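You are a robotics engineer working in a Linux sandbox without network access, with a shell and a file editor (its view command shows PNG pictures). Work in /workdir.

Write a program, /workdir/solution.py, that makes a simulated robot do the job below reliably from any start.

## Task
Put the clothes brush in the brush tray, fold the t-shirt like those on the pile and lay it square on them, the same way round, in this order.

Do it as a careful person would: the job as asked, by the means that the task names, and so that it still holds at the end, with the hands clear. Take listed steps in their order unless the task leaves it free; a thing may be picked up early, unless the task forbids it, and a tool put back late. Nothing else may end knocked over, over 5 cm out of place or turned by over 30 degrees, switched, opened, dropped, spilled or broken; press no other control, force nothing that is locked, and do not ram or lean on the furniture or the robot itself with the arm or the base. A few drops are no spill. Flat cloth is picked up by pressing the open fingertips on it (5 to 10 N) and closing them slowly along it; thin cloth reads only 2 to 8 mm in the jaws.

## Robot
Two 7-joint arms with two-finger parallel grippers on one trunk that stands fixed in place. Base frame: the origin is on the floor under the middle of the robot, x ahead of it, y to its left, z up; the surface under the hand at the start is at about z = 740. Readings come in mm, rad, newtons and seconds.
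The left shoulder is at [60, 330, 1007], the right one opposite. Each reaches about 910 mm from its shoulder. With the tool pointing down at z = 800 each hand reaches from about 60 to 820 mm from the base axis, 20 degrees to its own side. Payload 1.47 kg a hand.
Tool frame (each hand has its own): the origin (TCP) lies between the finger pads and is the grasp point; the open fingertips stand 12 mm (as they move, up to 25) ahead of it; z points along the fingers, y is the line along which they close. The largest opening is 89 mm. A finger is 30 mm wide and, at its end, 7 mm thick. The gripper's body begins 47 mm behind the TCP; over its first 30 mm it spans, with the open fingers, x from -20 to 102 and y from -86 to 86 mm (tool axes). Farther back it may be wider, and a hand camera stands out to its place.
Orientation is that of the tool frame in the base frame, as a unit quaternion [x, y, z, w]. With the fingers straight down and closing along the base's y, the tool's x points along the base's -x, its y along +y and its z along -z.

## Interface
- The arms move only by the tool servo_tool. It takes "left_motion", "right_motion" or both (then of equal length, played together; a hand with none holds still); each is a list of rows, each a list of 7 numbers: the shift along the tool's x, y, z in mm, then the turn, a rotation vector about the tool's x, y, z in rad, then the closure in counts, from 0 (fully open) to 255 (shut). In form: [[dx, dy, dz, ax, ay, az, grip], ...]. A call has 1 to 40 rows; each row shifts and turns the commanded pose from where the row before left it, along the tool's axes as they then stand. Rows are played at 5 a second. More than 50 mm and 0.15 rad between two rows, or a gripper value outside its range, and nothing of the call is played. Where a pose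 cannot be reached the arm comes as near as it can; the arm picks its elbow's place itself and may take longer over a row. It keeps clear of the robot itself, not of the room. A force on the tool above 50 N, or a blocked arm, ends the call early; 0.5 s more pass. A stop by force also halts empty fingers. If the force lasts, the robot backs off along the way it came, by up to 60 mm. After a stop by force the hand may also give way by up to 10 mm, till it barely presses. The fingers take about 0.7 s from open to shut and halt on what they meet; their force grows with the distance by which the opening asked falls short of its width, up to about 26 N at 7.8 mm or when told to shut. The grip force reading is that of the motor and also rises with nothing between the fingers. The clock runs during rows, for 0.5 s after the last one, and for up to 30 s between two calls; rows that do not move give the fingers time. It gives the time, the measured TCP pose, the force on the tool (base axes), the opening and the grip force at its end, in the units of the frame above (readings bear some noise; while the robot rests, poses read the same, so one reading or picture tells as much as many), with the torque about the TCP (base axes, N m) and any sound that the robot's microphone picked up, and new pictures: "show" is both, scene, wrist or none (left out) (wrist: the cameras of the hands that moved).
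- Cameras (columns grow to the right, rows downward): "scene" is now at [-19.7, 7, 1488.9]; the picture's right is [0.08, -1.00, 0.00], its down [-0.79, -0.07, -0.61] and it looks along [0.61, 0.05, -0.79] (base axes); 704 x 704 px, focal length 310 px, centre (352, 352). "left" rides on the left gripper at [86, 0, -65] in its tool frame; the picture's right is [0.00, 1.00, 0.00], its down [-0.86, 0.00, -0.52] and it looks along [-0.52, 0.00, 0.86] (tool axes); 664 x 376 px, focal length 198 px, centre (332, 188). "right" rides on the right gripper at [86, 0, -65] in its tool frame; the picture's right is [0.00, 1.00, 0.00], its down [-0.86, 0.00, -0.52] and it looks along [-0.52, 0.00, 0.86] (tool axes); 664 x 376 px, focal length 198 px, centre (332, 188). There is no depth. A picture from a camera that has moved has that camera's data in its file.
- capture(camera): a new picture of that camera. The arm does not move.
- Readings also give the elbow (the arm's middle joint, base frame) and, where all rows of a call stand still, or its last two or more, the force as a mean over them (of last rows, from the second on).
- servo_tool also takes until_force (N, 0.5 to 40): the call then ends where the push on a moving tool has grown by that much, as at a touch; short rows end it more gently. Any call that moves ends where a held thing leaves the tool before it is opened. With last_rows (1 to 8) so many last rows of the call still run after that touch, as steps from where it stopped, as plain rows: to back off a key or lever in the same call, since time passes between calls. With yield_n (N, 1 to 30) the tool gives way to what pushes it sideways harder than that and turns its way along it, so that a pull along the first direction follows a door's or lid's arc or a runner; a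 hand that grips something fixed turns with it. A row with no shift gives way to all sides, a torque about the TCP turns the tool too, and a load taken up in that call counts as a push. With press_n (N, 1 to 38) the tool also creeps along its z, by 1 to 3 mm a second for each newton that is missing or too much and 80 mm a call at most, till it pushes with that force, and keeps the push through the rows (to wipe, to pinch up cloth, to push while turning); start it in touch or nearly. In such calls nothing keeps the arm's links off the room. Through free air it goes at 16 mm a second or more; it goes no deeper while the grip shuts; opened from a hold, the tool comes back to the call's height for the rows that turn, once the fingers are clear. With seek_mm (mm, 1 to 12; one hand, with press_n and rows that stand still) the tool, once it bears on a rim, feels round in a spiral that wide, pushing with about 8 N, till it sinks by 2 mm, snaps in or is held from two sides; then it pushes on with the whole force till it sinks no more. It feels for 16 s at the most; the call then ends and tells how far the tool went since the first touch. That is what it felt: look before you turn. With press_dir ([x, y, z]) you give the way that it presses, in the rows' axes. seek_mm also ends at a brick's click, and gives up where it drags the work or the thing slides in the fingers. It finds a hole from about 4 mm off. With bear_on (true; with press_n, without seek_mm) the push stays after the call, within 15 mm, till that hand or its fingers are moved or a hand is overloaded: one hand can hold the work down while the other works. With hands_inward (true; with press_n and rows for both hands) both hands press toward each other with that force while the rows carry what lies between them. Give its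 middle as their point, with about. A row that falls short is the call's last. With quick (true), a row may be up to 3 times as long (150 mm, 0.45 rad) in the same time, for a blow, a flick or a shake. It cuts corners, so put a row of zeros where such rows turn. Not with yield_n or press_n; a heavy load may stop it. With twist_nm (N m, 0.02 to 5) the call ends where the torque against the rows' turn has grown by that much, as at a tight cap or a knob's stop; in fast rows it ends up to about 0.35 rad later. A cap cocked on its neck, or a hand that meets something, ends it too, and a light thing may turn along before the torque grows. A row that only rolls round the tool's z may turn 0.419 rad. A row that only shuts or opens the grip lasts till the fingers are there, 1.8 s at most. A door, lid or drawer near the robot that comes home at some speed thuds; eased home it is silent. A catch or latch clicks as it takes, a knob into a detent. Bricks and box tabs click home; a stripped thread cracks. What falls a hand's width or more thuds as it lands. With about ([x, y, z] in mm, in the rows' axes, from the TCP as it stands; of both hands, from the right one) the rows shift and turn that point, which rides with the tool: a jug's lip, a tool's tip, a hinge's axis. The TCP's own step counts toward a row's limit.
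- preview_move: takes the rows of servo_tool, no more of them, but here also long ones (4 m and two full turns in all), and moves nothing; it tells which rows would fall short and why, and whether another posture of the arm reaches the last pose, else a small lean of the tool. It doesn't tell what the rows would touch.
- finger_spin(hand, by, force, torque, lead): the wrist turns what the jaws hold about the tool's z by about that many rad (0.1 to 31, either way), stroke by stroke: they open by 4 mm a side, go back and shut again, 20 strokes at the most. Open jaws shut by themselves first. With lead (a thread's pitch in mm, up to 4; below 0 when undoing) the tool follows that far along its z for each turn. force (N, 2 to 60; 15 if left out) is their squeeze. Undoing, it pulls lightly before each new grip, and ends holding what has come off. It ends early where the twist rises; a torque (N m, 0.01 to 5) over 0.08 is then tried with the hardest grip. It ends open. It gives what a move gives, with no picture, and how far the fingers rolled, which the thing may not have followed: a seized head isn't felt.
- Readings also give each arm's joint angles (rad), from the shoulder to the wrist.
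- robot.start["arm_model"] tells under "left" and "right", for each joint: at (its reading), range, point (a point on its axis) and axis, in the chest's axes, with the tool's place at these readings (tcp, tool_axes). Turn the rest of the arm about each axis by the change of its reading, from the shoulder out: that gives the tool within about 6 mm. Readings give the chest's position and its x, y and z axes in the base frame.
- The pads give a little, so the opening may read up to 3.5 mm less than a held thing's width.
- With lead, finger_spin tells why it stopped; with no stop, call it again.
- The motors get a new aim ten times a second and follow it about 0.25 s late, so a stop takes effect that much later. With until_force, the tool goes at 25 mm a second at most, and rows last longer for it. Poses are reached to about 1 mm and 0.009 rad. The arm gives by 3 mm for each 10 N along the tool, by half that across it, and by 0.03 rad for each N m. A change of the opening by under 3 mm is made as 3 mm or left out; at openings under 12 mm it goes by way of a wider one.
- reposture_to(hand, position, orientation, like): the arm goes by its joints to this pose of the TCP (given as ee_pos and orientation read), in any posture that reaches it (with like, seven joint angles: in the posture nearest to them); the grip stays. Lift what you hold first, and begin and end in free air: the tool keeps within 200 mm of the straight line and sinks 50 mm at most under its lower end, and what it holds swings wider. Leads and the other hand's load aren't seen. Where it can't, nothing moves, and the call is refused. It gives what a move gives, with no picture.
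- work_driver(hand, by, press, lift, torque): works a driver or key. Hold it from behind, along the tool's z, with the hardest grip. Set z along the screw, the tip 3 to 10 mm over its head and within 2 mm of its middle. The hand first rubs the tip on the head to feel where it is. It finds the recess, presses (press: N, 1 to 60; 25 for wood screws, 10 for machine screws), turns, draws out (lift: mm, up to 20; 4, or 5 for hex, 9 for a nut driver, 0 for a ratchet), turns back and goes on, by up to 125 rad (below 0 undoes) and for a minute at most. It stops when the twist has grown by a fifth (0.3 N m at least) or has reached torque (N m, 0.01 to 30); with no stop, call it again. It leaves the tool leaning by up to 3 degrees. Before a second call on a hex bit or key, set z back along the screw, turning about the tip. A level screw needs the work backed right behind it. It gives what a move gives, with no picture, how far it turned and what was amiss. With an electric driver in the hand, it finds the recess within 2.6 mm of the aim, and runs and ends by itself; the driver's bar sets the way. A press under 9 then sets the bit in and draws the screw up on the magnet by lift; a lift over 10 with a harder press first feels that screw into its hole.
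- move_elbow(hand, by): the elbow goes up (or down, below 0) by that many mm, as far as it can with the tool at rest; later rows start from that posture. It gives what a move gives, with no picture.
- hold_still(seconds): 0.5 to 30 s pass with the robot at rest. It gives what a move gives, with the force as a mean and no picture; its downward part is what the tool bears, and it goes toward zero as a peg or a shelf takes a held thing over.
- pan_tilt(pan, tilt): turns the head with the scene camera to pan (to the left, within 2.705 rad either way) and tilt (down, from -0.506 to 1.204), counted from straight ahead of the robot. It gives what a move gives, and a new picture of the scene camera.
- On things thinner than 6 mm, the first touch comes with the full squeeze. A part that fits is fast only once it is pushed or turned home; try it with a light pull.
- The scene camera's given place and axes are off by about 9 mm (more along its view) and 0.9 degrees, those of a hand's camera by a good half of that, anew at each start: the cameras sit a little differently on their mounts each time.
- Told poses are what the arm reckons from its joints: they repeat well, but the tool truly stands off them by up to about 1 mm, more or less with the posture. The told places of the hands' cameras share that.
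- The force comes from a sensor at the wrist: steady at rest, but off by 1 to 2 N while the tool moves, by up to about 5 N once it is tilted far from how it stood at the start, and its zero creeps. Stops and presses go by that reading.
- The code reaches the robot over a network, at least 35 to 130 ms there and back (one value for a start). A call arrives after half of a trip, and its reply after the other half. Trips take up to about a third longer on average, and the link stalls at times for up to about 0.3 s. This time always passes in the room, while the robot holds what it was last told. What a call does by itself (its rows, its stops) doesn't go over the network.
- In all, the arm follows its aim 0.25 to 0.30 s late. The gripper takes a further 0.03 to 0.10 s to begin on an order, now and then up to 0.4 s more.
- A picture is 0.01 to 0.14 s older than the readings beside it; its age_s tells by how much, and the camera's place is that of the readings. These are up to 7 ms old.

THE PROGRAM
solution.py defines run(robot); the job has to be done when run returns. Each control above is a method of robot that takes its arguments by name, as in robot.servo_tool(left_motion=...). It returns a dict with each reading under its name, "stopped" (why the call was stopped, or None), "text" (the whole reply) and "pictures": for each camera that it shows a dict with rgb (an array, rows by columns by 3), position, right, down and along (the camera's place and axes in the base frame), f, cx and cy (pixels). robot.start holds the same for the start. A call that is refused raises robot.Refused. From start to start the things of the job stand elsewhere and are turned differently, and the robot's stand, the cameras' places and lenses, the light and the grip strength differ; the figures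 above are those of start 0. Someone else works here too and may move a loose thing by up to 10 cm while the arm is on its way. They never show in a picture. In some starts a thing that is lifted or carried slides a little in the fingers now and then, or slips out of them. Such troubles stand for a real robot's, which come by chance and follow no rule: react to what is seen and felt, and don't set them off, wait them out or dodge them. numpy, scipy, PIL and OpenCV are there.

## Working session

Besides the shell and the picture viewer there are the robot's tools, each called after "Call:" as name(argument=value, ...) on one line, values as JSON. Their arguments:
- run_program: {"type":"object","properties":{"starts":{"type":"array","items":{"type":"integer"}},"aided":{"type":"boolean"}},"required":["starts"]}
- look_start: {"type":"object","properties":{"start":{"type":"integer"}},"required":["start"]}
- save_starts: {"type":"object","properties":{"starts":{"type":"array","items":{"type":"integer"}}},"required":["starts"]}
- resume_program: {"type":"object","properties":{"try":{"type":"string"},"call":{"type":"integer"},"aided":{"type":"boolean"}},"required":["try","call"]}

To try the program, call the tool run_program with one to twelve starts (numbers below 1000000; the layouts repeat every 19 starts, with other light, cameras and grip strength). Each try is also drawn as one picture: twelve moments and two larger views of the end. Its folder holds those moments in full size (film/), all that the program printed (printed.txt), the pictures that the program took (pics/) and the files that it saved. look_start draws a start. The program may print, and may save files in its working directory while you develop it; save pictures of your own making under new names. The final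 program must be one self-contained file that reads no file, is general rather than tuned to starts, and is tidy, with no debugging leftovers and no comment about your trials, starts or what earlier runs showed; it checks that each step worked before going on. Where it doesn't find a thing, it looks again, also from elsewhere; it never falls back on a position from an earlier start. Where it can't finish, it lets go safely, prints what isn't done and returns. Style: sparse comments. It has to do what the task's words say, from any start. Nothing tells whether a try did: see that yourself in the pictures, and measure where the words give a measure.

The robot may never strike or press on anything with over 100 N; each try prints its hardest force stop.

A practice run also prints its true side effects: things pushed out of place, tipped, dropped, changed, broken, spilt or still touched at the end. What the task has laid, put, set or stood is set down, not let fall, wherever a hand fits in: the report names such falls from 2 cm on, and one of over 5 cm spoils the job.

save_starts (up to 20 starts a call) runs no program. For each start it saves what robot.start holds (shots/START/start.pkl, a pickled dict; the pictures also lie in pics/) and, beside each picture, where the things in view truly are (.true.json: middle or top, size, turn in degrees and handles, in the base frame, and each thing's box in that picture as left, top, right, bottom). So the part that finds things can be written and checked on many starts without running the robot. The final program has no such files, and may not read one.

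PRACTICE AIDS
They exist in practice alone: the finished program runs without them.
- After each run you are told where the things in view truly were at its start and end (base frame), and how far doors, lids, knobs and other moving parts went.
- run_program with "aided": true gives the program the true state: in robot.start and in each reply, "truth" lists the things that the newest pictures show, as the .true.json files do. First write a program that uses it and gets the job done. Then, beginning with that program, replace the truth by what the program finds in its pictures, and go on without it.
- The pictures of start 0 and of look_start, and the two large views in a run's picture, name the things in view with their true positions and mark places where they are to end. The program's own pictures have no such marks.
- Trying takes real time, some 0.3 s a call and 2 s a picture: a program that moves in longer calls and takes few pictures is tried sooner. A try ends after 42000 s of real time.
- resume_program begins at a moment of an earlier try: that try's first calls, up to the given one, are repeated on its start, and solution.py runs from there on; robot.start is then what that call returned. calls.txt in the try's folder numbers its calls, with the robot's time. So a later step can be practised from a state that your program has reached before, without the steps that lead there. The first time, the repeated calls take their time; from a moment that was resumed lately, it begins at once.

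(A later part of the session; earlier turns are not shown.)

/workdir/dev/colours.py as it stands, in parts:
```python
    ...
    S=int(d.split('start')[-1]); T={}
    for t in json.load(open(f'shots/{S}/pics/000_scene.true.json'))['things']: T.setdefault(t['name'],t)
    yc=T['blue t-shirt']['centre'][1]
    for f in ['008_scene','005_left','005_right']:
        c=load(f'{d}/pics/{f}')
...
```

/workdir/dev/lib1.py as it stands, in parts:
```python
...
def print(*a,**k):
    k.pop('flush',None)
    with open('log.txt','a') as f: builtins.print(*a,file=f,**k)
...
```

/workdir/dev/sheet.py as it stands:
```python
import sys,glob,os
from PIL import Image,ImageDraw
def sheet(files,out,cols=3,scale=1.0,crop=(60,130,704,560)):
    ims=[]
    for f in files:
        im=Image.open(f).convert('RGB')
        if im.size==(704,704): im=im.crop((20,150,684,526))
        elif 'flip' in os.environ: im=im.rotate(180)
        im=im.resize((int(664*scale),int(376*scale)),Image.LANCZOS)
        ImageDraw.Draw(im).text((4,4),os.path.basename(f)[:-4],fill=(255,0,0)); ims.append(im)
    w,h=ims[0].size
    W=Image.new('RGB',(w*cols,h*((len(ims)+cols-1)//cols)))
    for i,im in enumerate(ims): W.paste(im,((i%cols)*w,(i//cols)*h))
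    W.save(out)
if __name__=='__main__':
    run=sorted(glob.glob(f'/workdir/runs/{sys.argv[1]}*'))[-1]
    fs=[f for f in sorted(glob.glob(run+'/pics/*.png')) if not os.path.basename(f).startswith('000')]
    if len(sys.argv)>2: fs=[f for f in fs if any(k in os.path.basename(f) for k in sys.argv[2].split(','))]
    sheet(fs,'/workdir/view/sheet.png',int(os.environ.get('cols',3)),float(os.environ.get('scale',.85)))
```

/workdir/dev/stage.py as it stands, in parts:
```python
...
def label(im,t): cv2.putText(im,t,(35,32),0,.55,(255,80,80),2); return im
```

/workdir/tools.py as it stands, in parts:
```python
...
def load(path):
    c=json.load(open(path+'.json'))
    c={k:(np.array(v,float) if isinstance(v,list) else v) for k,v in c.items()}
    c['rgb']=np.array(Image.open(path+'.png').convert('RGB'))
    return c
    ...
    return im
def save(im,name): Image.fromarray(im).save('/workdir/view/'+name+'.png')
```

```bash
cd /workdir; cat > dev/v.py <<'EOF'
import cv2
import numpy as np
from scipy import ndimage
from scipy.optimize import least_squares
from scipy.spatial import cKDTree
from scipy.spatial.transform import Rotation as Rot

TABLE = 740.0
CLOTH = TABLE + 2.5
MOUNT_SPREAD = {'left': (3.0, 0.005), 'right': (3.0, 0.005), 'scene': (6.0, 0.01)}


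class View:
    """A picture, its colour classes and its camera pose with the mount error taken out."""

    def __init__(self, camera, picture, mounts):
        self.camera, self.mounts = camera, mounts
        self.f, self.centre = picture['f'], np.array([picture['cx'], picture['cy']]) - 0.5
        self.told_place = np.array(picture['position'], float)
        self.told_axes = Rot.from_matrix(np.array([picture[k] for k in ('right', 'down', 'along')], float).T).as_matrix()
        self.rgb = cv2.GaussianBlur(np.asarray(picture['rgb'], np.float32), (0, 0), 0.7)
        r, g, b = np.moveaxis(self.rgb, 2, 0)
        self.blueness = (b - r) / (b + r + 20)
        self.yellowness = (g - b) / (g + b + 20)
        self.blue = self.blueness > 0.17
        self.yellow = (self.yellowness > 0.23) & (r > 0.9 * g) & (g > 0.68 * r)
        self.wood = (self.blueness < -0.09) & (r > g) & ~self.yellow

    def pose(self, mount=None):
        mount = self.mounts[self.camera] if mount is None else mount
        return self.told_place + self.told_axes @ mount[:3], self.told_axes @ Rot.from_rotvec(mount[3:]).as_matrix()

    def to_plane(self, pixels, z, mount=None):
        place, axes = self.pose(mount)
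        rays = np.c_[(np.atleast_2d(pixels) - self.centre) / self.f, np.ones(len(np.atleast_2d(pixels)))] @ axes.T
        return place[:2] + rays[:, :2] * ((z - place[2]) / np.minimum(rays[:, 2], -1e-3))[:, None]

    def to_pixels(self, points):
        place, axes = self.pose()
        local = (np.asarray(points, float) - place) @ axes
        return self.centre + self.f * local[..., :2] / np.maximum(local[..., 2:], 1e-3)

    def sample(self, image, pixels):
        pixels = np.asarray(pixels, float)
        return ndimage.map_coordinates(np.asarray(image, np.float32), [pixels[..., 1], pixels[..., 0]], order=1, cval=0)

    def blob_at(self, mask, point):
        """The connected part of the mask that is nearest to a point in the room."""
        count, labels, stats, _ = cv2.connectedComponentsWithStats(mask.astype(np.uint8))
        rows, cols = np.nonzero(np.isin(labels, 1 + np.flatnonzero(stats[1:, 4] > 300)))
        if not len(rows):
            return np.zeros_like(mask)
        u, v = self.to_pixels(point)
        k = np.argmin((cols - u) ** 2 + (rows - v) ** 2)
        return labels == labels[rows[k], cols[k]]

    def edge(self, mask):
        """Sub-pixel points and outward normals where the blue mask borders on the table."""
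        contours, _ = cv2.findContours(mask.astype(np.uint8), cv2.RETR_EXTERNAL, cv2.CHAIN_APPROX_NONE)
        if not contours:
            return np.zeros((0, 2)), np.zeros((0, 2))
        points = np.concatenate(contours)[:, 0].astype(float)
        soft = cv2.GaussianBlur(mask.astype(np.float32), (0, 0), 2.5)
        normals = -np.stack([self.sample(np.gradient(soft, axis=a), points) for a in (1, 0)], 1)
        normals /= np.linalg.norm(normals, axis=1, keepdims=True) + 1e-9
        steps = np.arange(-3, 4.6, 0.5)
        probes = points[:, None] + steps[:, None] * normals[:, None]
        good = (self.sample(self.wood, probes[:, -1]) > 0.9) & (self.sample(self.blue, probes[:, 0]) > 0.9)
        profile = self.sample(self.blueness, probes[good])
        inside = np.clip((profile - profile[:, -1:]) / (profile[:, :1] - profile[:, -1:]), 0, 1)
        shift = steps[0] + 0.5 * (inside.sum(1) - 0.5)
        return points[good] + shift[:, None] * normals[good], normals[good]


def plane_edge(view, pixels, normals, z, mount=None):
    """Edge points and normals carried from the picture onto a level plane."""
    points = view.to_plane(pixels, z, mount)
    along = view.to_plane(pixels + 0.5 * normals[:, ::-1] * [1, -1], z, mount) - points
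    out = view.to_plane(pixels + 0.5 * normals, z, mount) - points
    across = along[:, ::-1] * [1, -1] / np.linalg.norm(along, axis=1, keepdims=True)
    scale = 2 * np.sum(across * out, 1)
    return points, across * np.sign(scale)[:, None], np.abs(scale)


def calibrate(views, mounts, shirt_point):
    """Finds the mount errors that bring the flat shirt's outline to one place in all views."""
    names = list(MOUNT_SPREAD)
    spread = np.concatenate([np.repeat(MOUNT_SPREAD[n], 3) for n in names])
    edges = []
    for view in views:
        pixels, normals = view.edge(view.blob_at(view.blue, [*shirt_point, CLOTH]))
        fine = plane_edge(view, pixels, normals, CLOTH)[2] < 6
        edges.append((pixels[fine][::2], normals[fine][::2]))

    def mount(x, view):
        k = 6 * names.index(view.camera)
        return (x * spread)[k:k + 6]

    x = np.zeros(len(spread))
    for gate in (60, 40, 25, 15, 10, 8, 8):
        flat = [plane_edge(v, *e, CLOTH, mount(x, v)) for v, e in zip(views, edges)]
        pairs = []
        for i, (pi, ni, si) in enumerate(flat):
            for j, (pj, nj, sj) in enumerate(flat[:i]):
                if len(pi) and len(pj):
                    gap, k = cKDTree(np.c_[pj, gate * nj]).query(np.c_[pi, gate * ni])
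                    m = np.flatnonzero((gap < gate) & (np.sum(ni * nj[k], 1) > 0.93))
                    pairs.append((i, j, m, k[m], (ni[m] + nj[k[m]]) / 2, np.hypot(si[m], sj[k[m]])))

        def residuals(x):
            points = [v.to_plane(e[0], CLOTH, mount(x, v)) for v, e in zip(views, edges)]
            gaps = [np.sum((points[i][m] - points[j][k]) * n, 1) / s for i, j, m, k, n, s in pairs]
            return np.concatenate(gaps + [x / 2, x / 2, x / 2, x / 2])

        fit = least_squares(residuals, x, loss='soft_l1', f_scale=gate / 16, max_nfev=6)
        x = fit.x
    for k, name in enumerate(names):
        mounts[name] = (x * spread)[6 * k:6 * k + 6]
    return np.median(np.abs(fit.fun)), len(fit.fun)
EOF
cat > dev/tcal.py <<'EOF'
import sys,glob,json,time,pickle
sys.path.insert(0,'/workdir'); sys.path.insert(0,'/workdir/dev')
from tools import load,save
from v import *
np.set_printoptions(precision=1,suppress=True,linewidth=200)
def things(S):
    T={}
    for f in glob.glob(f'/workdir/shots/{S%19}/pics/*.true.json'):
        for t in json.load(open(f))['things']: T.setdefault(t['name'],t)
    return T
def cal(d,names=('000_left','000_right','000_scene','004_left','004_right','005_left','005_right','008_scene')):
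    S=int(d.split('start')[-1]); yc=things(S)['blue t-shirt']['centre'][1]
    M={k:np.zeros(6) for k in MOUNT_SPREAD}
    V=[View(n[4:],load(f'{d}/pics/{n}'),M) for n in names]
    t=time.time(); r=calibrate(V,M,[500,yc])
    return S,yc,M,V,r,time.time()-t
if __name__=='__main__':
  out={}
  for d in sorted(glob.glob('/workdir/runs/008_start*')):
    S,yc,M,V,r,t=cal(d); out[S]=M
    print(S,yc,'res %.2f n %d t %.1f'%(*r,t),*[(k,m[:3],np.degrees(m[3:])*10) for k,m in M.items()])
    for v in V[3:]:
        p,n,s=plane_edge(v,*v.edge(v.blob_at(v.blue,[500,yc,CLOTH])),CLOTH); p=p-[198,yc]
        f=lambda m,a:'%6.1f'%np.median(p[m,a]) if m.sum()>8 else '     -'
        print('    ',v.camera.ljust(6),'hem',f((abs(p[:,0])<25)&(n[:,0]<-.9),0),*[f((abs(p[:,1]-sg*249)<25)&(n[:,1]*sg>.9)&(abs(p[:,0]-u)<60),1) for sg in(1,-1) for u in(80,300)],'neck',f((abs(p[:,1])<25)&(abs(p[:,0]-700)<40),0))
  pickle.dump(out,open('/workdir/dev/m008.pkl','wb'))
EOF
python dev/tcal.py
```

```text
0 70.0 res 0.13 n 6557 t 0.7 ('left', array([-5. , -4.5,  5. ]), array([-1.7, -3.2, -5.8])) ('right', array([ 3.4,  4.1, -5.5]), array([-1.1, -2.7,  3.5])) ('scene', array([-2.9, -3. , -9.7]), array([ 5.2, -5.5, -5.6]))
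     left   hem      -  246.6  247.2 -248.2 -248.7 neck      -
     right  hem      -  246.5  247.2 -248.3 -249.2 neck      -
     left   hem    0.4  247.1  247.8 -248.4 -248.1 neck  681.2
     right  hem      -      -      - -247.9 -249.3 neck  684.1
     scene  hem   -0.4  247.0  247.3 -248.4 -248.9 neck  683.5
1 120.0 res 0.11 n 6343 t 0.6 ('left', array([ 3.1, -2.3, -6.1]), array([-3.3,  2.6, -2.5])) ('right', array([ 1. , -4.6, 10.2]), array([-1.6,  4.2, -2.7])) ('scene', array([-10.1,   1.6,  -9.3]), array([-2.5,  5.1, -8.3]))
     left   hem      -  247.8  249.2 -249.1 -247.8 neck      -
     right  hem      -  248.4  249.3 -248.6 -248.4 neck      -
     left   hem   -2.2  248.1  249.6 -248.7 -247.3 neck  681.9
     right  hem      -  247.4  248.3 -248.7 -248.4 neck  682.3
     scene  hem   -1.9  248.0  249.3 -248.9 -248.3 neck  682.7
12 170.0 res 0.13 n 5798 t 0.5 ('left', array([ 6. ,  1.1, -3.2]), array([1.7, 0.1, 2.4])) ('right', array([-3.1,  4.4, 11.2]), array([2.3, 0.5, 2.4])) ('scene', array([  2.3,   7. , -19.4]), array([-1.6, -2.3, -0.5]))
     left   hem      -  249.0  249.4 -248.2 -247.6 neck      -
     right  hem      -  249.8  249.1 -248.1 -248.9 neck      -
     left   hem   -3.5  249.0  249.4 -248.6 -248.0 neck  679.9
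     right  hem   -2.1      -  249.5 -246.9 -248.0 neck      -
     scene  hem   -2.4  249.3  249.4 -248.0 -248.3 neck  680.6
14 220.0 res 0.10 n 4014 t 0.5 ('left', array([ 2.4, -5.2,  3.1]), array([ 3.7,  2.9, -3.5])) ('right', array([-4.2,  3.8,  0.2]), array([ 1.3, -1.9, -3.1])) ('scene', array([ -2.5,   0.8, -19.6]), array([ 4.1,  4.5, -1.3]))
     left   hem      -  247.6  248.5 -249.2 -248.2 neck      -
     right  hem      -  248.0  248.6      - -249.0 neck      -
     left   hem   -2.3  247.7  248.8 -248.3 -248.4 neck  682.4
     right  hem   -0.8      -      - -248.8 -248.7 neck      -
     scene  hem   -1.2  248.1  249.0 -248.8 -248.8 neck  682.8
18 120.0 res 0.10 n 6524 t 0.6 ('left', array([-0.9,  8.5, -7.8]), array([-0.4,  1. , -3.3])) ('right', array([-5. ,  4.6,  2.9]), array([-3.1, -2.9,  3.3])) ('scene', array([-9.6,  2.6,  7.6]), array([ 4.1, -1.6, -7. ]))
     left   hem      -  248.2  248.5 -248.3 -248.1 neck      -
     right  hem      -  249.0  248.4 -248.0 -248.7 neck      -
     left   hem   -1.4  248.5  248.7 -247.6 -248.4 neck  682.2
     right  hem   -1.4      -  247.8 -248.2 -248.7 neck  682.9
     scene  hem   -0.3  248.8  248.6 -248.0 -248.5 neck  682.6
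2 170.0 res 0.12 n 5989 t 0.6 ('left', array([ 0.6, -4.7,  3.7]), array([-0.7, -0.2, -8.6])) ('right', array([-3.5, -2. , -4.8]), array([ 0.6, -1.9,  2.3])) ('scene', array([-0.2,  8.3,  3.9]), array([ 0.4,  7. , -1.2]))
     left   hem      -  247.8  248.3 -248.0 -247.6 neck      -
     right  hem      -  248.5  248.5      - -248.3 neck      -
     left   hem   -1.9  248.4  248.8 -247.4 -247.1 neck  680.9
     right  hem   -0.7      -      - -247.2 -247.8 neck      -
     scene  hem   -1.1  248.2  248.6 -247.7 -248.1 neck  682.2
3 220.0 res 0.10 n 5756 t 0.6 ('left', array([-1.4, -1.2,  2.7]), array([ 3.8,  7.4, -0.3])) ('right', array([ 0.9,  3.1, -2.7]), array([-6.1, -1.9,  1.9])) ('scene', array([-5.1,  4.7,  7.6]), array([-0.8,  1.9, -3.6]))
     left   hem      -  246.1  247.2 -248.9 -248.2 neck      -
     right  hem      -  246.8  247.2      - -248.7 neck      -
     left   hem   -1.1  246.6  247.6 -248.4 -248.3 neck  680.6
     right  hem   -0.4      -      - -249.2 -249.2 neck      -
     scene  hem   -0.5  246.5  247.4 -248.7 -248.7 neck  681.5
4 70.0 res 0.12 n 7097 t 0.7 ('left', array([0.6, 2.5, 4.4]), array([ 1.2, -0.3, -4.4])) ('right', array([0.1, 2. , 6.5]), array([-6.4, -3.6, -0. ])) ('scene', array([-6. , -1.5, -7.9]), array([15.1,  1.4, 10.3]))
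     left   hem      -  247.0  247.9 -249.7 -248.5 neck      -
     right  hem      -  247.8  247.3 -248.8 -249.3 neck      -
     left   hem      -  247.4  248.3 -249.6 -248.7 neck  681.1
     right  hem   -1.9  247.0  246.9 -248.8 -249.4 neck  681.3
     scene  hem   -1.8  247.4  248.0 -249.2 -249.2 neck  681.8
5 170.0 res 0.10 n 6290 t 0.6 ('left', array([0.9, 2.1, 6. ]), array([ 2.8,  1.9, -2.1])) ('right', array([2.8, 2.8, 9.4]), array([ 2.2,  4.6, -3.1])) ('scene', array([ -1. ,   6.5, -13.7]), array([1.7, 2.9, 1.5]))
     left   hem      -  248.7  249.6 -249.6 -248.1 neck      -
     right  hem      -  249.4  249.4 -249.1 -248.9 neck      -
     left   hem      -  248.6  249.9 -249.9 -248.3 neck  680.4
     right  hem      -      -  248.7 -249.1 -249.5 neck      -
     scene  hem   -2.8  248.8  249.9 -249.4 -248.7 neck  681.3
6 120.0 res 0.11 n 6734 t 0.6 ('left', array([-1.2, -8.1,  3.2]), array([-2. , -2.4,  5.7])) ('right', array([-0.1,  4.5,  4.3]), array([ 3.9, -2.8, -3.6])) ('scene', array([ 0.5, 15.7, -9.7]), array([ 1.8, -4. ,  5.2]))
     left   hem      -  247.3  248.0 -250.0 -249.2 neck      -
     right  hem      -  248.4  248.1 -249.7 -250.1 neck      -
     left   hem      -  248.0  248.5 -249.4 -249.0 neck  682.6
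     right  hem      -  247.1  247.6 -249.8 -250.0 neck  682.9
     scene  hem   -1.5  247.9  248.2 -249.6 -249.8 neck  682.8
7 70.0 res 0.11 n 7482 t 0.7 ('left', array([3.4, 2.7, 4.8]), array([ 1.8,  5.5, -0.4])) ('right', array([7. , 2.4, 3.4]), array([-4.1,  6.8,  4.3])) ('scene', array([-2. ,  5.5, -0.2]), array([14. ,  9.4, -4.8]))
     left   hem      -  246.7  247.7 -248.4 -247.3 neck      -
     right  hem      -  247.1  248.0 -248.4 -248.1 neck      -
     left   hem   -1.3  247.2  248.4 -248.4 -247.2 neck  679.4
     right  hem   -0.3  247.7  247.2 -247.8 -248.2 neck  679.7
     scene  hem   -0.5  247.1  247.8 -248.4 -248.1 neck  680.5
9 170.0 res 0.11 n 6514 t 0.6 ('left', array([ 0.3, -0.8, 10.3]), array([ 2.8,  5.7, -3. ])) ('right', array([-0.1,  9.6,  3.7]), array([ 1.8, -1. , -0.8])) ('scene', array([-3.6,  2.9,  1.3]), array([-3.7,  3.2,  4.5]))
     left   hem      -  245.9  247.1 -249.5 -248.5 neck      -
     right  hem      -  246.0  247.5 -249.4 -249.2 neck      -
     left   hem   -1.3  246.5  247.7 -249.7 -249.0 neck  681.2
     right  hem   -0.8      -      - -249.0 -249.0 neck      -
     scene  hem   -0.9  246.4  247.3 -249.4 -249.2 neck  681.6
```

```bash
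cd /workdir; python - <<'EOF'
import sys
sys.path.insert(0,'dev')
from sheet import sheet
sheet(['runs/008_start3/pics/005_right.png','runs/008_start0/pics/005_right.png','runs/008_start0/pics/004_right.png','runs/008_start0/pics/010_left.png','runs/008_start0/pics/011_left.png','runs/009_start0/pics/082_right.png'],'view/sheet.png',2,1.2)
EOF
```

```text
(no output)
```

View /workdir/view/sheet.png

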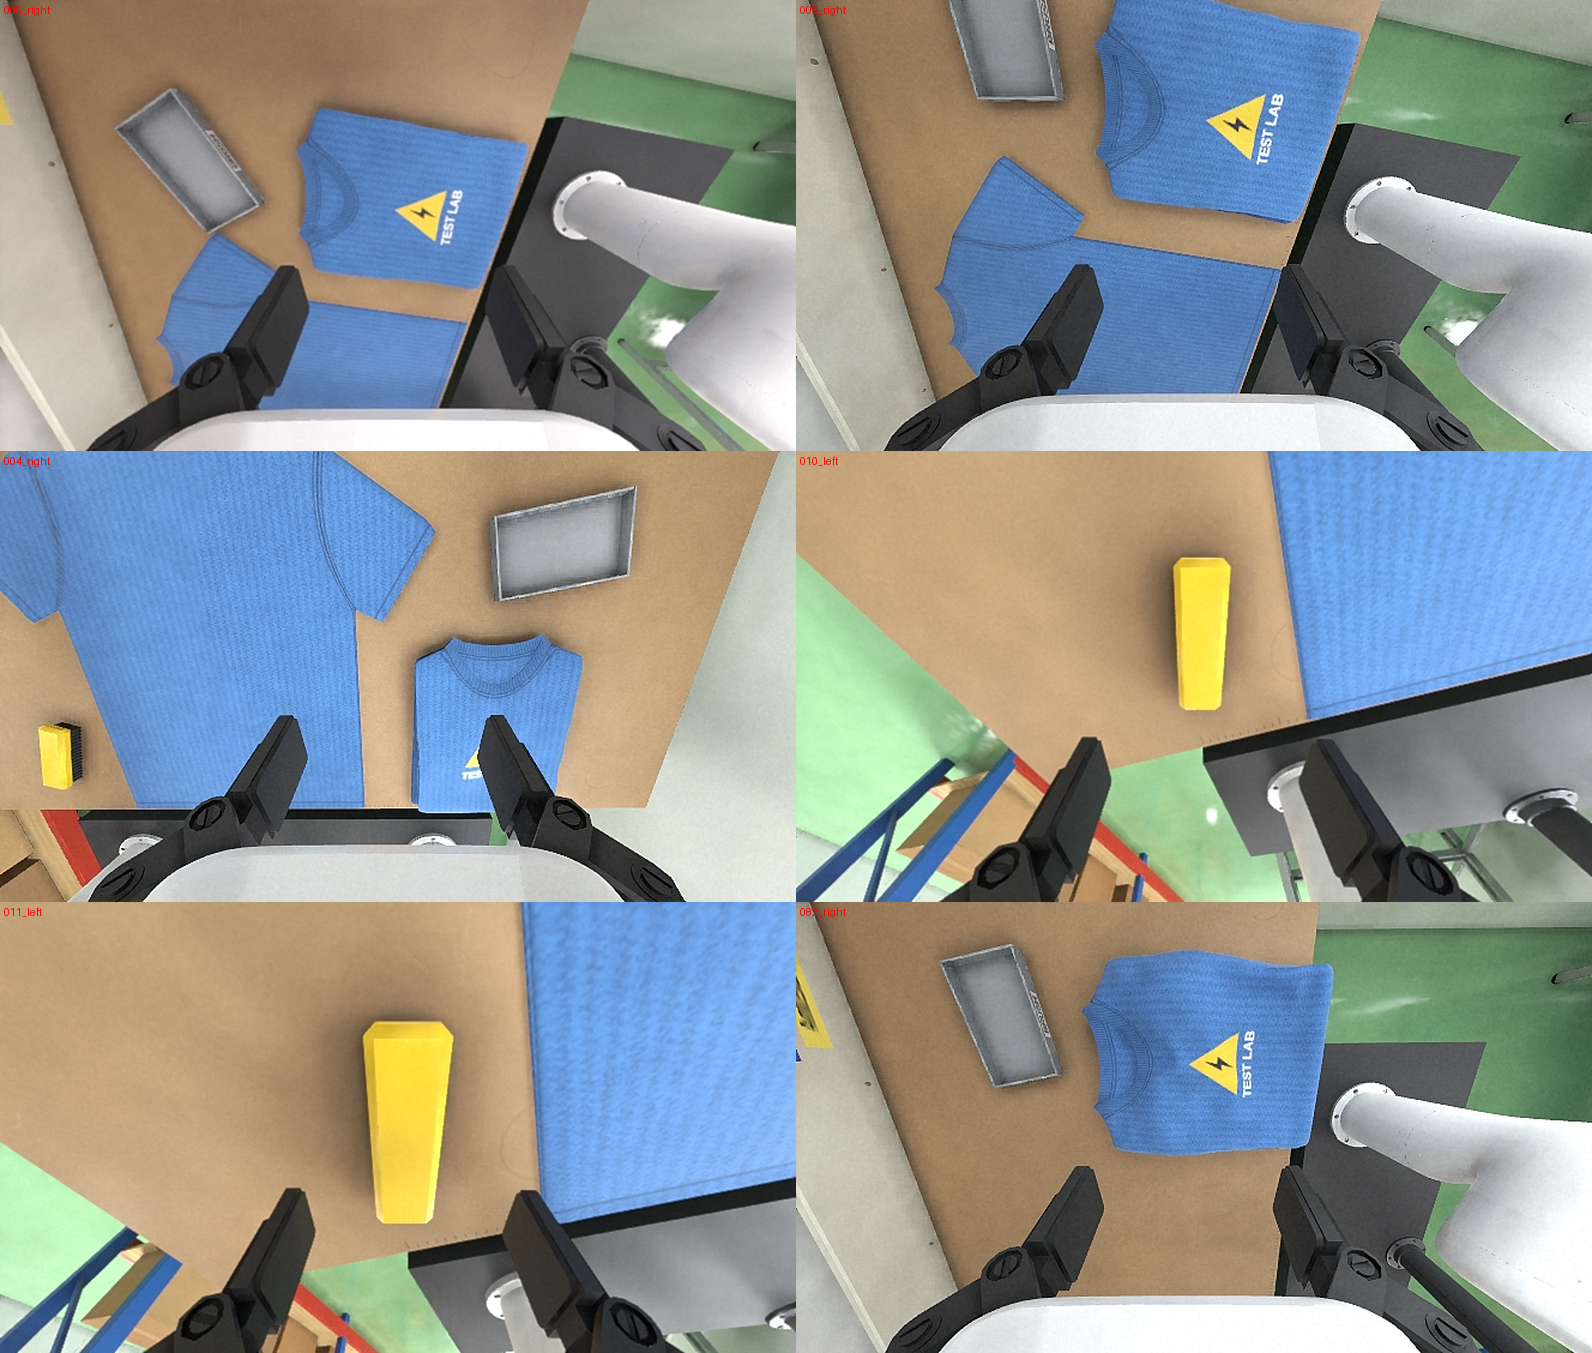

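```bash
cd /workdir; python - <<'EOF'
s=open('dev/v.py').read()
s=s.replace("""        self.yellowness = (g - b) / (g + b + 20)
        self.blue = self.blueness > 0.17
        self.yellow = (self.yellowness > 0.23) & (r > 0.9 * g) & (g > 0.68 * r)
        self.wood = (self.blueness < -0.09) & (r > g) & ~self.yellow
""","""        self.blue = self.blueness > 0.17
        self.yellow = ((2 * g - r - b) / (r + g + b + 30) > 0.09) & (r > 0.92 * g) & (self.blueness < -0.2)
        self.wood = (self.blueness < -0.085) & (r > g) & ~self.yellow
        self.grey = ~(self.blue | self.yellow | self.wood)
""")
s=s.replace("""    def blob_at(self""","""    def plan(self, mask, z):
        \"\"\"A mask of the picture as seen from above on the plane at height z.\"\"\"
        pixels = self.to_pixels(np.dstack([GRID, np.full(GRID.shape[:2], z)])).astype(np.float32)
        return cv2.remap(mask.astype(np.float32), pixels, None, cv2.INTER_LINEAR) > 0.5

    def footprints(self, mask, low, high):
        \"\"\"Boxes round the things of a mask that stand between two heights and are wholly in view.\"\"\"
        plan = ndimage.binary_fill_holes(self.plan(mask, low) & self.plan(mask, high))
        plan = ndimage.binary_opening(plan, iterations=2)
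        seen = ndimage.binary_erosion(self.plan(np.ones(mask.shape), high), iterations=2)
        labels, count = ndimage.label(plan)
        parts = [labels == k + 1 for k in np.flatnonzero(np.bincount(labels.ravel())[1:] * CELL ** 2 > 2000)]
        return [Box(GRID[part]) for part in parts if seen[part].all()]

    def blob_at(self""")
s=s.replace("""

class View:""","""CELL = 2.0
GRID = np.stack(np.meshgrid(np.arange(60, 1100, CELL), np.arange(-950, 1000, CELL), indexing='ij'), -1)


def unit(degrees):
    return np.array([np.cos(np.radians(degrees)), np.sin(np.radians(degrees))])


def bearing(vector):
    return np.degrees(np.arctan2(vector[1], vector[0]))


def wrap(angle, middle=0, span=360):
    return (angle - middle + span / 2) % span - span / 2 + middle


class Box:
    \"\"\"The smallest rectangle round a set of grid points; yaw is along its length.\"\"\"

    def __init__(self, points):
        self.points = points
        centre, size, yaw = cv2.minAreaRect(points.astype(np.float32))
        self.centre = np.array(centre)
        self.length, self.width = max(size) + CELL / 2, min(size) + CELL / 2
        self.yaw = wrap(yaw + 90 * (size[1] > size[0]), 0, 180)
        self.fill = len(points) * CELL ** 2 / (self.length * self.width)


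class View:""",1)
s+='''

def find_brush(view, base=TABLE):
    boxes = [b for b in view.footprints(view.yellow, base + 20, base + 30)
             if 110 < b.length < 175 and 28 < b.width < 62 and b.fill > 0.72 and b.centre[0] < 950]
    return max(boxes, key=lambda b: b.fill, default=None)


def find_tray(view):
    boxes = [b for b in view.footprints(view.grey | view.yellow, TABLE, TABLE + 24)
             if 175 < b.length < 230 and 100 < b.width < 145 and b.fill > 0.85 and 200 < b.centre[0] < 950]
    return max(boxes, key=lambda b: b.fill, default=None)
'''
open('dev/v.py','w').write(s)
EOF
cat > dev/tfind.py <<'EOF'
from tcal import *
import os,re,ast
MM=pickle.load(open('/workdir/dev/m008.pkl','rb'))
for d in sorted(glob.glob('/workdir/runs/008_start*')):
    S=int(d.split('start')[-1]); T=things(S); M=MM[S]
    for f in sorted(glob.glob(d+'/pics/*.png')):
        n=os.path.basename(f)[:-4]
        v=View(n[4:],load(f[:-4]),M); out=''
        for name,fn in(('clothes brush',find_brush),('brush tray',find_tray)):
            b=fn(v); t=T.get(name)
            if b and t: out+='  %s d=(%6.1f %6.1f) a=%5.1f %3.0fx%3.0f f%.2f'%(name[:7],*(b.centre-t.get('top',t.get('centre'))[:2]),wrap(b.yaw-t['yaw'],0,180),b.length,b.width,b.fill)
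            else: out+=' '*53
        if S in(0,1,3,4,6,12) : print(S,n.ljust(9),out)
EOF
cd dev; time python tfind.py
```

```text
0 000_left    clothes d=(   1.6   -2.7) a=  0.6 140x 45 f0.93                                                     
0 000_right                                                                                                           
0 000_scene   clothes d=(  -0.5   -3.4) a=  0.0 142x 47 f0.90                                                     
0 004_left    clothes d=(   3.7   -3.0) a=  1.0 143x 47 f0.91                                                     
0 004_right   clothes d=(   5.0   -2.4) a=  0.9 144x 48 f0.91  brush t d=(  -1.2   -1.0) a= -0.7 200x123 f0.97
0 005_left    clothes d=(   2.1   -1.9) a=  0.6 141x 46 f0.93                                                     
0 005_right                                                                                                           
0 008_scene   clothes d=(  -1.4   -2.4) a=  0.3 140x 48 f0.89  brush t d=(   1.9   -2.5) a=  0.1 200x123 f0.94
0 009_scene   clothes d=(  -0.8   -2.6) a= -0.1 141x 47 f0.90  brush t d=(   1.1   -2.1) a= -0.4 201x123 f0.94
0 010_left    clothes d=(   2.3   -0.5) a=  0.5 139x 45 f0.94                                                     
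0 011_left    clothes d=(   2.9   -0.3) a=  0.8 139x 43 f0.93                                                     
0 015_left                                                                                                            
0 017_left                                                                                                            
0 022_left    clothes d=( 111.0 -376.0) a= 20.0 139x 43 f0.93                                                     
0 025_scene   clothes d=( 110.0 -375.0) a= 20.0 141x 41 f0.91                                                     
0 026_right   clothes d=( 111.0 -374.0) a= 20.0 139x 43 f0.95                                                     
0 027_right   clothes d=( 110.0 -375.0) a= 20.0 137x 41 f1.00                                                     
0 031_right                                                                                                           
0 032_right                                                                                                           
0 033_right                                                                                                           
0 038_right   clothes d=( 363.0 -902.8) a=-59.8 143x 46 f0.93  brush t d=(   0.2   -1.0) a= -0.6 200x121 f0.97
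0 041_scene   clothes d=( 365.7 -908.1) a=-59.0 146x 53 f0.87                                                     
0 042_left                                                                                                            
0 042_right                                                                                                           
0 048_left    clothes d=( 368.0 -909.2) a=-59.1 164x 52 f0.85  brush t d=(   4.3   -3.6) a= -0.1 196x121 f0.88
0 050_scene                                                                                                           
0 055_scene   clothes d=( 365.8 -906.6) a=-58.9 149x 52 f0.86                                                     
0 065_scene   clothes d=( 366.2 -907.7) a=-58.1 146x 53 f0.87  brush t d=(   1.4   -2.0) a= -0.6 200x121 f0.85
0 066_right                                                                                                           
0 073_left                                                                                                            
0 074_right                                                                                                           
0 075_left                                                                                                            
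0 075_right                                                                                                           
0 076_scene   clothes d=( 365.4 -906.1) a=-59.2 148x 53 f0.88                                                     
0 077_left    clothes d=( 367.1 -907.8) a=-59.0 147x 49 f0.89  brush t d=(   4.2   -3.5) a= -0.0 202x123 f0.96
0 077_right   clothes d=( 364.6 -904.3) a=-59.4 144x 48 f0.91  brush t d=(   1.8   -1.6) a= -0.5 203x122 f0.96
0 078_scene   clothes d=( 366.0 -907.8) a=-58.7 146x 52 f0.87                                                     
0 079_left    clothes d=( 365.8 -906.7) a=-59.7 146x 48 f0.90  brush t d=(   3.2   -2.0) a= -0.2 202x123 f0.96
0 079_right   clothes d=( 364.6 -902.5) a=-59.2 145x 48 f0.91  brush t d=(   2.4   -0.7) a= -0.1 203x121 f0.96
0 080_scene   clothes d=( 365.3 -906.5) a=-58.7 149x 52 f0.86                                                     
0 087_right   clothes d=( 366.4 -904.8) a=-59.0 144x 47 f0.92  brush t d=(   2.7   -1.2) a= -0.4 203x122 f0.97
0 088_right                                                                                                           
0 091_scene   clothes d=( 365.1 -903.7) a=-59.5 143x 54 f0.84                                                     
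1 000_left    clothes d=(  -1.4    0.1) a= -0.1 142x 45 f0.92                                                     
1 000_right                                                                                                           
1 000_scene   clothes d=(  -2.1    0.9) a=  0.1 147x 48 f0.88                                                     
1 004_left    clothes d=(  -2.0    0.4) a=  0.3 141x 45 f0.91                                                     
1 004_right                                                        brush t d=(   0.6    0.3) a= -0.0 204x125 f0.98
1 005_left    clothes d=(  -2.4    0.7) a= -0.1 142x 43 f0.93                                                     
1 005_right                                                        brush t d=(   1.6    2.9) a=  0.1 209x123 f0.96
1 008_scene   clothes d=(  -4.6   -0.9) a= -0.7 144x 48 f0.89                                                     
1 009_scene   clothes d=(  -3.6   -0.3) a= -0.2 148x 48 f0.87                                                     
1 010_left    clothes d=(   0.2    0.6) a=  0.2 139x 43 f0.94                                                     
1 011_left    clothes d=(  -0.4    0.5) a= -0.1 140x 43 f0.94                                                     
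1 015_left                                                                                                            
1 018_left                                                                                                            
1 023_left    clothes d=( -35.0 -494.0) a=-12.0 137x 43 f0.94                                                     
1 026_scene   clothes d=( -35.0 -495.0) a=-12.0 141x 41 f0.93                                                     
1 027_right                                                                                                           
1 028_right   clothes d=( -36.0 -495.0) a=-12.0 139x 41 f0.97                                                     
1 032_right                                                                                                           
1 033_right                                                                                                           
12 000_left    clothes d=(  -1.2    0.5) a= -0.1 143x 46 f0.93                                                     
12 000_right                                                                                                           
12 000_scene   clothes d=(  -3.0    0.0) a=  1.0 147x 49 f0.92                                                     
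12 004_left    clothes d=(  -1.0    1.0) a=  1.0 139x 47 f0.94                                                     
12 004_right                                                                                                           
12 005_left    clothes d=(  -1.0    0.0) a=  1.0 143x 45 f0.94                                                     
12 005_right                                                        brush t d=(  -2.5    1.7) a= -0.6 200x117 f0.96
12 008_scene   clothes d=(  -3.0    0.0) a=  1.0 147x 49 f0.93                                                     
12 009_scene   clothes d=(  -3.0   -1.0) a=  1.0 147x 51 f0.90                                                     
12 010_left    clothes d=(   1.0    0.0) a=  1.0 139x 45 f0.94                                                     
12 011_left    clothes d=(   1.0    0.0) a=  1.0 139x 41 f1.00                                                     
12 015_left                                                                                                            
12 017_left                                                                                                            
12 022_left    clothes d=( -25.0 -447.0) a=  1.0 139x 43 f0.97                                                     
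12 025_scene   clothes d=( -26.0 -446.0) a=  1.0 141x 41 f0.94                                                     
12 026_right   clothes d=( -27.0 -447.0) a=  1.0 139x 43 f0.96                                                     
12 027_right   clothes d=( -28.0 -448.0) a=  1.0 141x 41 f1.00                                                     
12 031_right                                                                                                           
12 032_right                                                                                                           
3 000_left                                                                                                            
3 000_right                                                                                                           
3 000_scene   clothes d=(  -3.1   -4.4) a=  0.5 142x 47 f0.91  brush t d=(   2.4   -0.5) a= -0.1 202x122 f0.97
3 004_left    clothes d=(   0.7   -4.5) a=  0.5 143x 45 f0.92                                                     
3 004_right                                                                                                           
3 005_left                                                                                                            
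3 005_right                                                        brush t d=(   0.4    0.9) a=  0.1 201x120 f0.97
3 008_scene   clothes d=(  -3.2   -4.2) a=  0.5 142x 47 f0.91  brush t d=(   2.4   -0.5) a= -0.1 202x122 f0.96
3 009_scene   clothes d=(  -3.0   -3.9) a=  0.3 142x 47 f0.93  brush t d=(   2.3   -0.3) a=  0.0 203x121 f0.96
3 010_left    clothes d=(   1.4   -1.0) a=  0.3 138x 44 f0.93                                                     
3 011_left    clothes d=(   1.1   -1.0) a=  1.0 138x 43 f0.92                                                     
3 015_left                                                                                                            
3 018_left                                                                                                            
3 023_left    clothes d=(  98.0 -586.0) a= 33.0 139x 41 f0.99                                                     
3 026_scene   clothes d=(  99.0 -586.0) a= 33.0 141x 41 f0.94                                                     
3 027_right   clothes d=(  98.0 -586.0) a= 33.0 139x 41 f0.99                                                     
3 028_right   clothes d=(  98.0 -586.0) a= 33.0 139x 41 f0.99                                                     
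3 032_right                                                                                                           
3 033_right                                                                                                           
4 000_left    clothes d=(  -1.3   -2.7) a=  0.1 141x 47 f0.92  brush t d=(   6.1   -2.9) a=  0.8 204x126 f0.95
4 000_right                                                                                                           
4 000_scene   clothes d=(  -3.7   -2.0) a=  0.3 141x 48 f0.91                                                     
4 004_left                                                                                                            
4 004_right                                                                                                           
4 005_left    clothes d=(  -0.6   -0.9) a=  0.4 142x 46 f0.94                                                     
4 005_right                                                                                                           
4 008_scene   clothes d=(  -3.8   -1.5) a=  1.4 143x 48 f0.91  brush t d=(   1.9   -1.9) a=  0.6 201x124 f0.95
4 009_scene   clothes d=(  -4.2   -2.1) a=  0.7 143x 49 f0.90  brush t d=(   1.9   -1.9) a=  0.6 201x124 f0.95
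4 010_left    clothes d=(   0.6   -0.1) a=  0.9 140x 46 f0.93                                                     
4 011_left    clothes d=(  -0.1   -0.3) a=  0.9 140x 44 f0.93                                                     
4 015_left                                                                                                            
4 017_left                                                                                                            
4 022_left    clothes d=(  45.0 -455.0) a= 29.0 137x 41 f1.01                                                     
4 025_scene   clothes d=(  44.0 -456.0) a= 29.0 139x 43 f0.90                                                     
4 026_right                                                                                                           
4 027_right   clothes d=(  43.0 -455.0) a= 29.0 141x 41 f0.73                                                     
4 031_right                                                                                                           
4 032_right                                                                                                           
6 000_left                                                                                                            
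6 000_right                                                                                                           
6 000_scene   clothes d=(  -2.8   -1.6) a=  0.4 143x 48 f0.89                                                     
6 004_left    clothes d=(   0.8   -2.6) a=  1.1 144x 47 f0.91                                                     
6 004_right   clothes d=(   0.8   -1.6) a=  0.4 143x 52 f0.92                                                     
6 005_left    clothes d=(   0.8   -1.4) a=  0.8 143x 46 f0.93                                                     
6 005_right                                                                                                           
6 008_scene   clothes d=(  -2.0   -1.9) a=  0.6 141x 46 f0.92  brush t d=(   3.0   -2.0) a=  0.6 199x122 f0.95
6 009_scene   clothes d=(  -2.8   -1.9) a=  0.6 143x 46 f0.91  brush t d=(   3.0   -2.0) a=  0.6 199x122 f0.95
6 010_left    clothes d=(   1.1   -0.4) a=  0.7 140x 45 f0.95                                                     
6 011_left    clothes d=(   0.0    0.0) a= -1.0 141x 43 f0.95                                                     
6 015_left                                                                                                            
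6 017_left                                                                                                            
6 022_left    clothes d=( 125.0 -379.0) a= -1.0 139x 41 f1.00                                                     
6 025_scene   clothes d=( 124.0 -380.0) a= -1.0 141x 43 f0.91                                                     
6 026_right   clothes d=( 126.0 -380.0) a= -1.0 137x 43 f0.95                                                     
6 027_right   clothes d=( 124.0 -381.0) a= -1.0 141x 41 f1.00                                                     
6 031_right                                                                                                           
6 032_right                                                                                                           
real	0m53.996s
user	0m47.478s
sys	0m7.693s
```

```bash
cd /workdir; python - <<'EOF'
import sys
sys.path.insert(0,'dev')
from sheet import sheet
L=[(1,'027_right'),(4,'026_right'),(4,'027_right'),(4,'004_left'),(12,'008_scene'),(1,'008_scene'),(12,'004_right'),(4,'005_right'),(0,'031_right'),(0,'032_right'),(0,'033_right'),(3,'033_right')]
sheet([f'runs/008_start{s}/pics/{n}.png' for s,n in L],'view/sheet.png',3,.9)
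EOF
```

```text
(no output)
```

View /workdir/view/sheet.png

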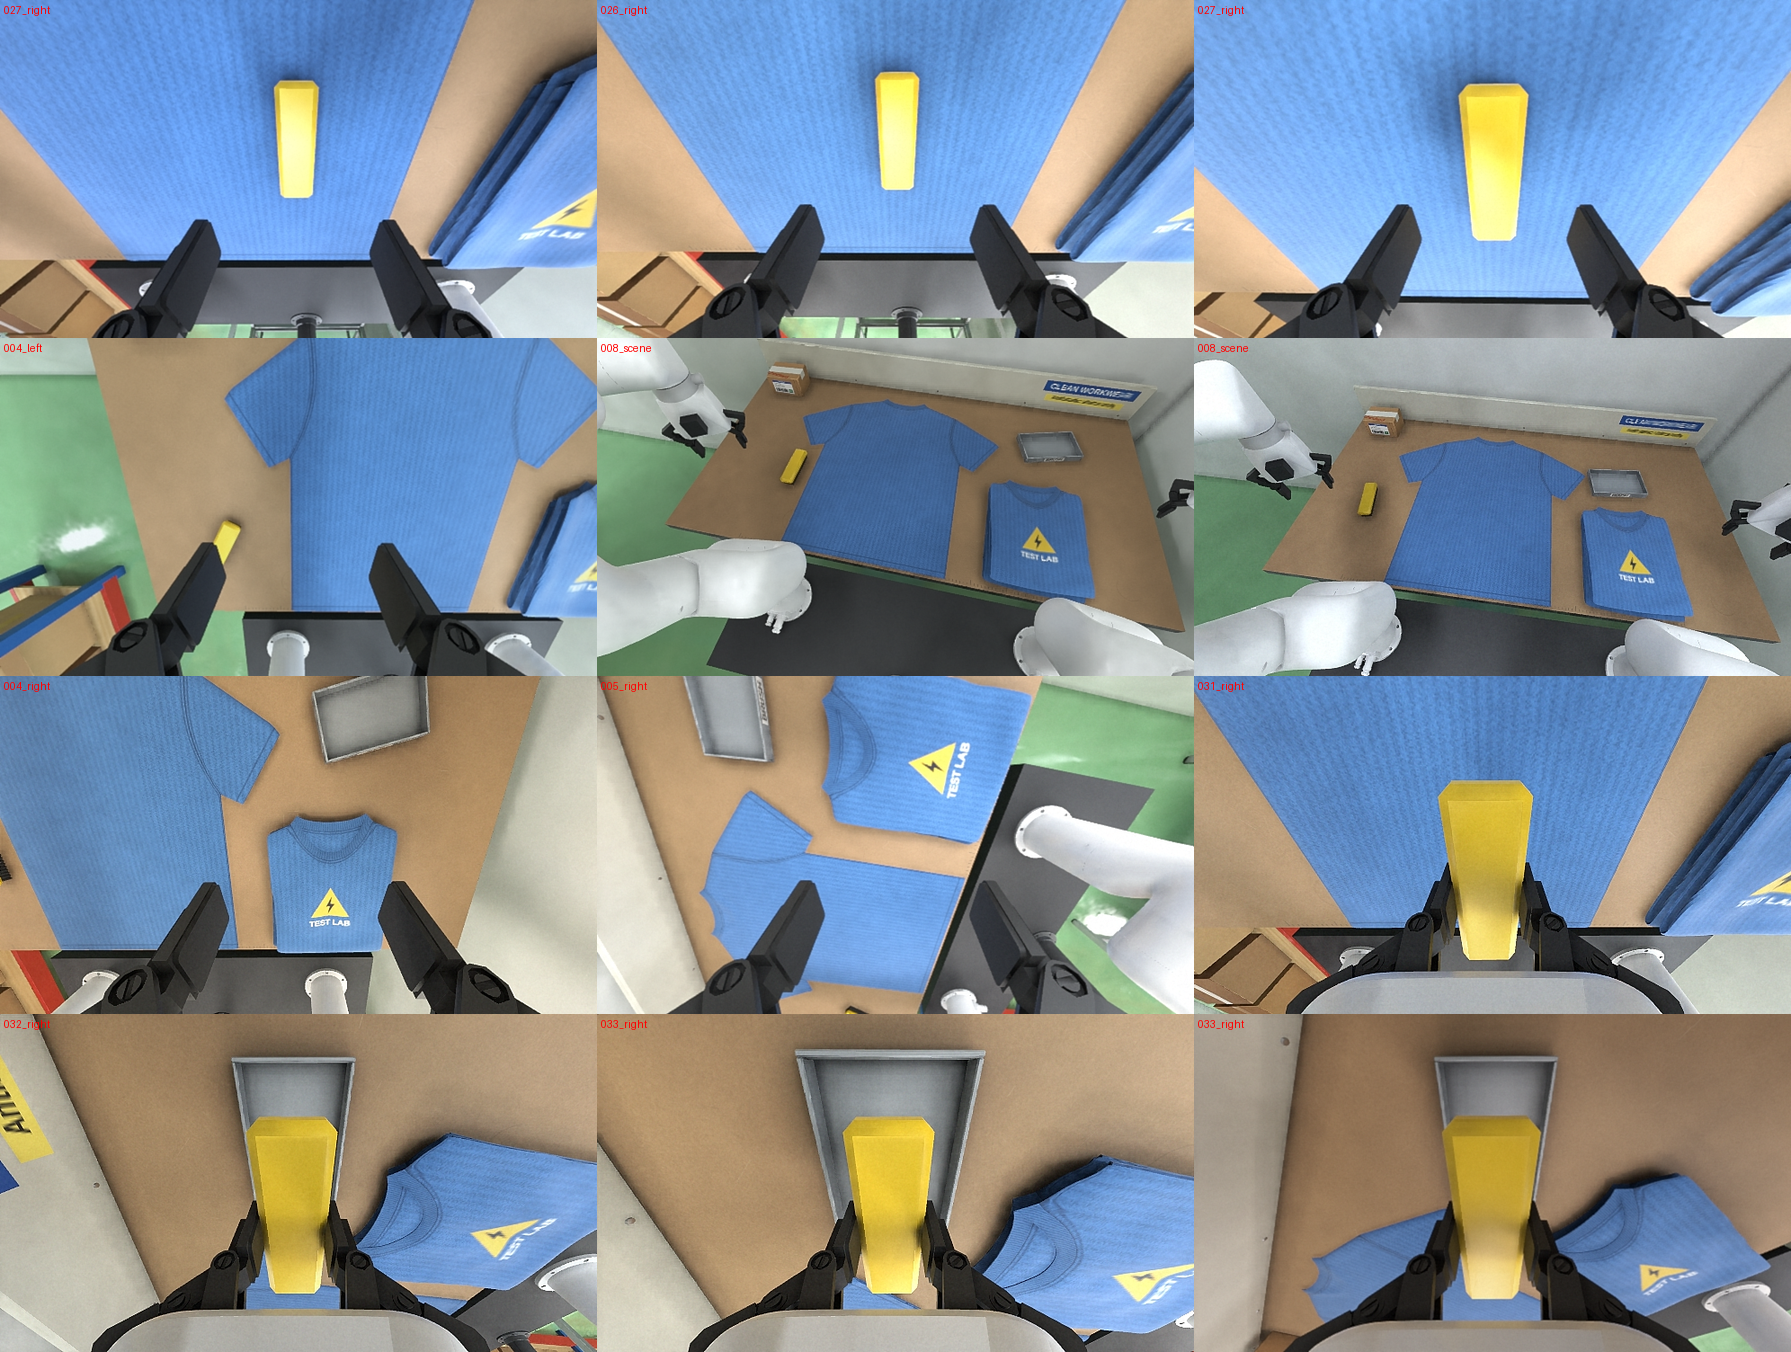

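```bash
cd /workdir/dev; cat > t2.py <<'EOF'
from tcal import *
MM=pickle.load(open('/workdir/dev/m008.pkl','rb'))
ims=[]
for S,n in[(12,'008_scene'),(1,'008_scene'),(3,'004_right'),(3,'033_right'),(4,'027_right'),(6,'005_left')]:
    v=View(n[4:],load(f'/workdir/runs/008_start{S}/pics/{n}'),MM[S])
    print([(b.centre,round(b.length),round(b.width),round(b.fill,2)) for b in v.footprints(v.grey|v.yellow,740,764)], np.median(v.blueness[v.wood]))
    im=np.zeros_like(v.rgb,'u1'); im[v.blue]=(0,0,255); im[v.wood]=(120,70,20); im[v.yellow]=(255,255,0); im[v.grey]=128
    ims.append(im[150:526,20:684] if 'scene' in n else im)
save(np.vstack([np.hstack(ims[:3]),np.hstack(ims[3:])]),'m')
EOF
python t2.py
```

```text
[(array([1007.4, -522.8]), 291, 29, 0.81), (array([1054.2, -541.1]), 303, 23, 0.66)] -0.21896195
[(array([1014.9, -573.9]), 289, 31, 0.77), (array([1057., -597.]), 303, 19, 0.75)] -0.19758943
[(array([ 335.1, -270.2]), 83, 67, 0.56)] -0.2238794
[(array([430.7, 147.7]), 302, 24, 0.57), (array([ 675.6, -188.6]), 430, 127, 0.58)] -0.21437012
[(array([441.,  29.]), 155, 47, 0.95)] -0.17162555
[(array([322., 407.]), 141, 47, 0.93)] -0.18612091
```

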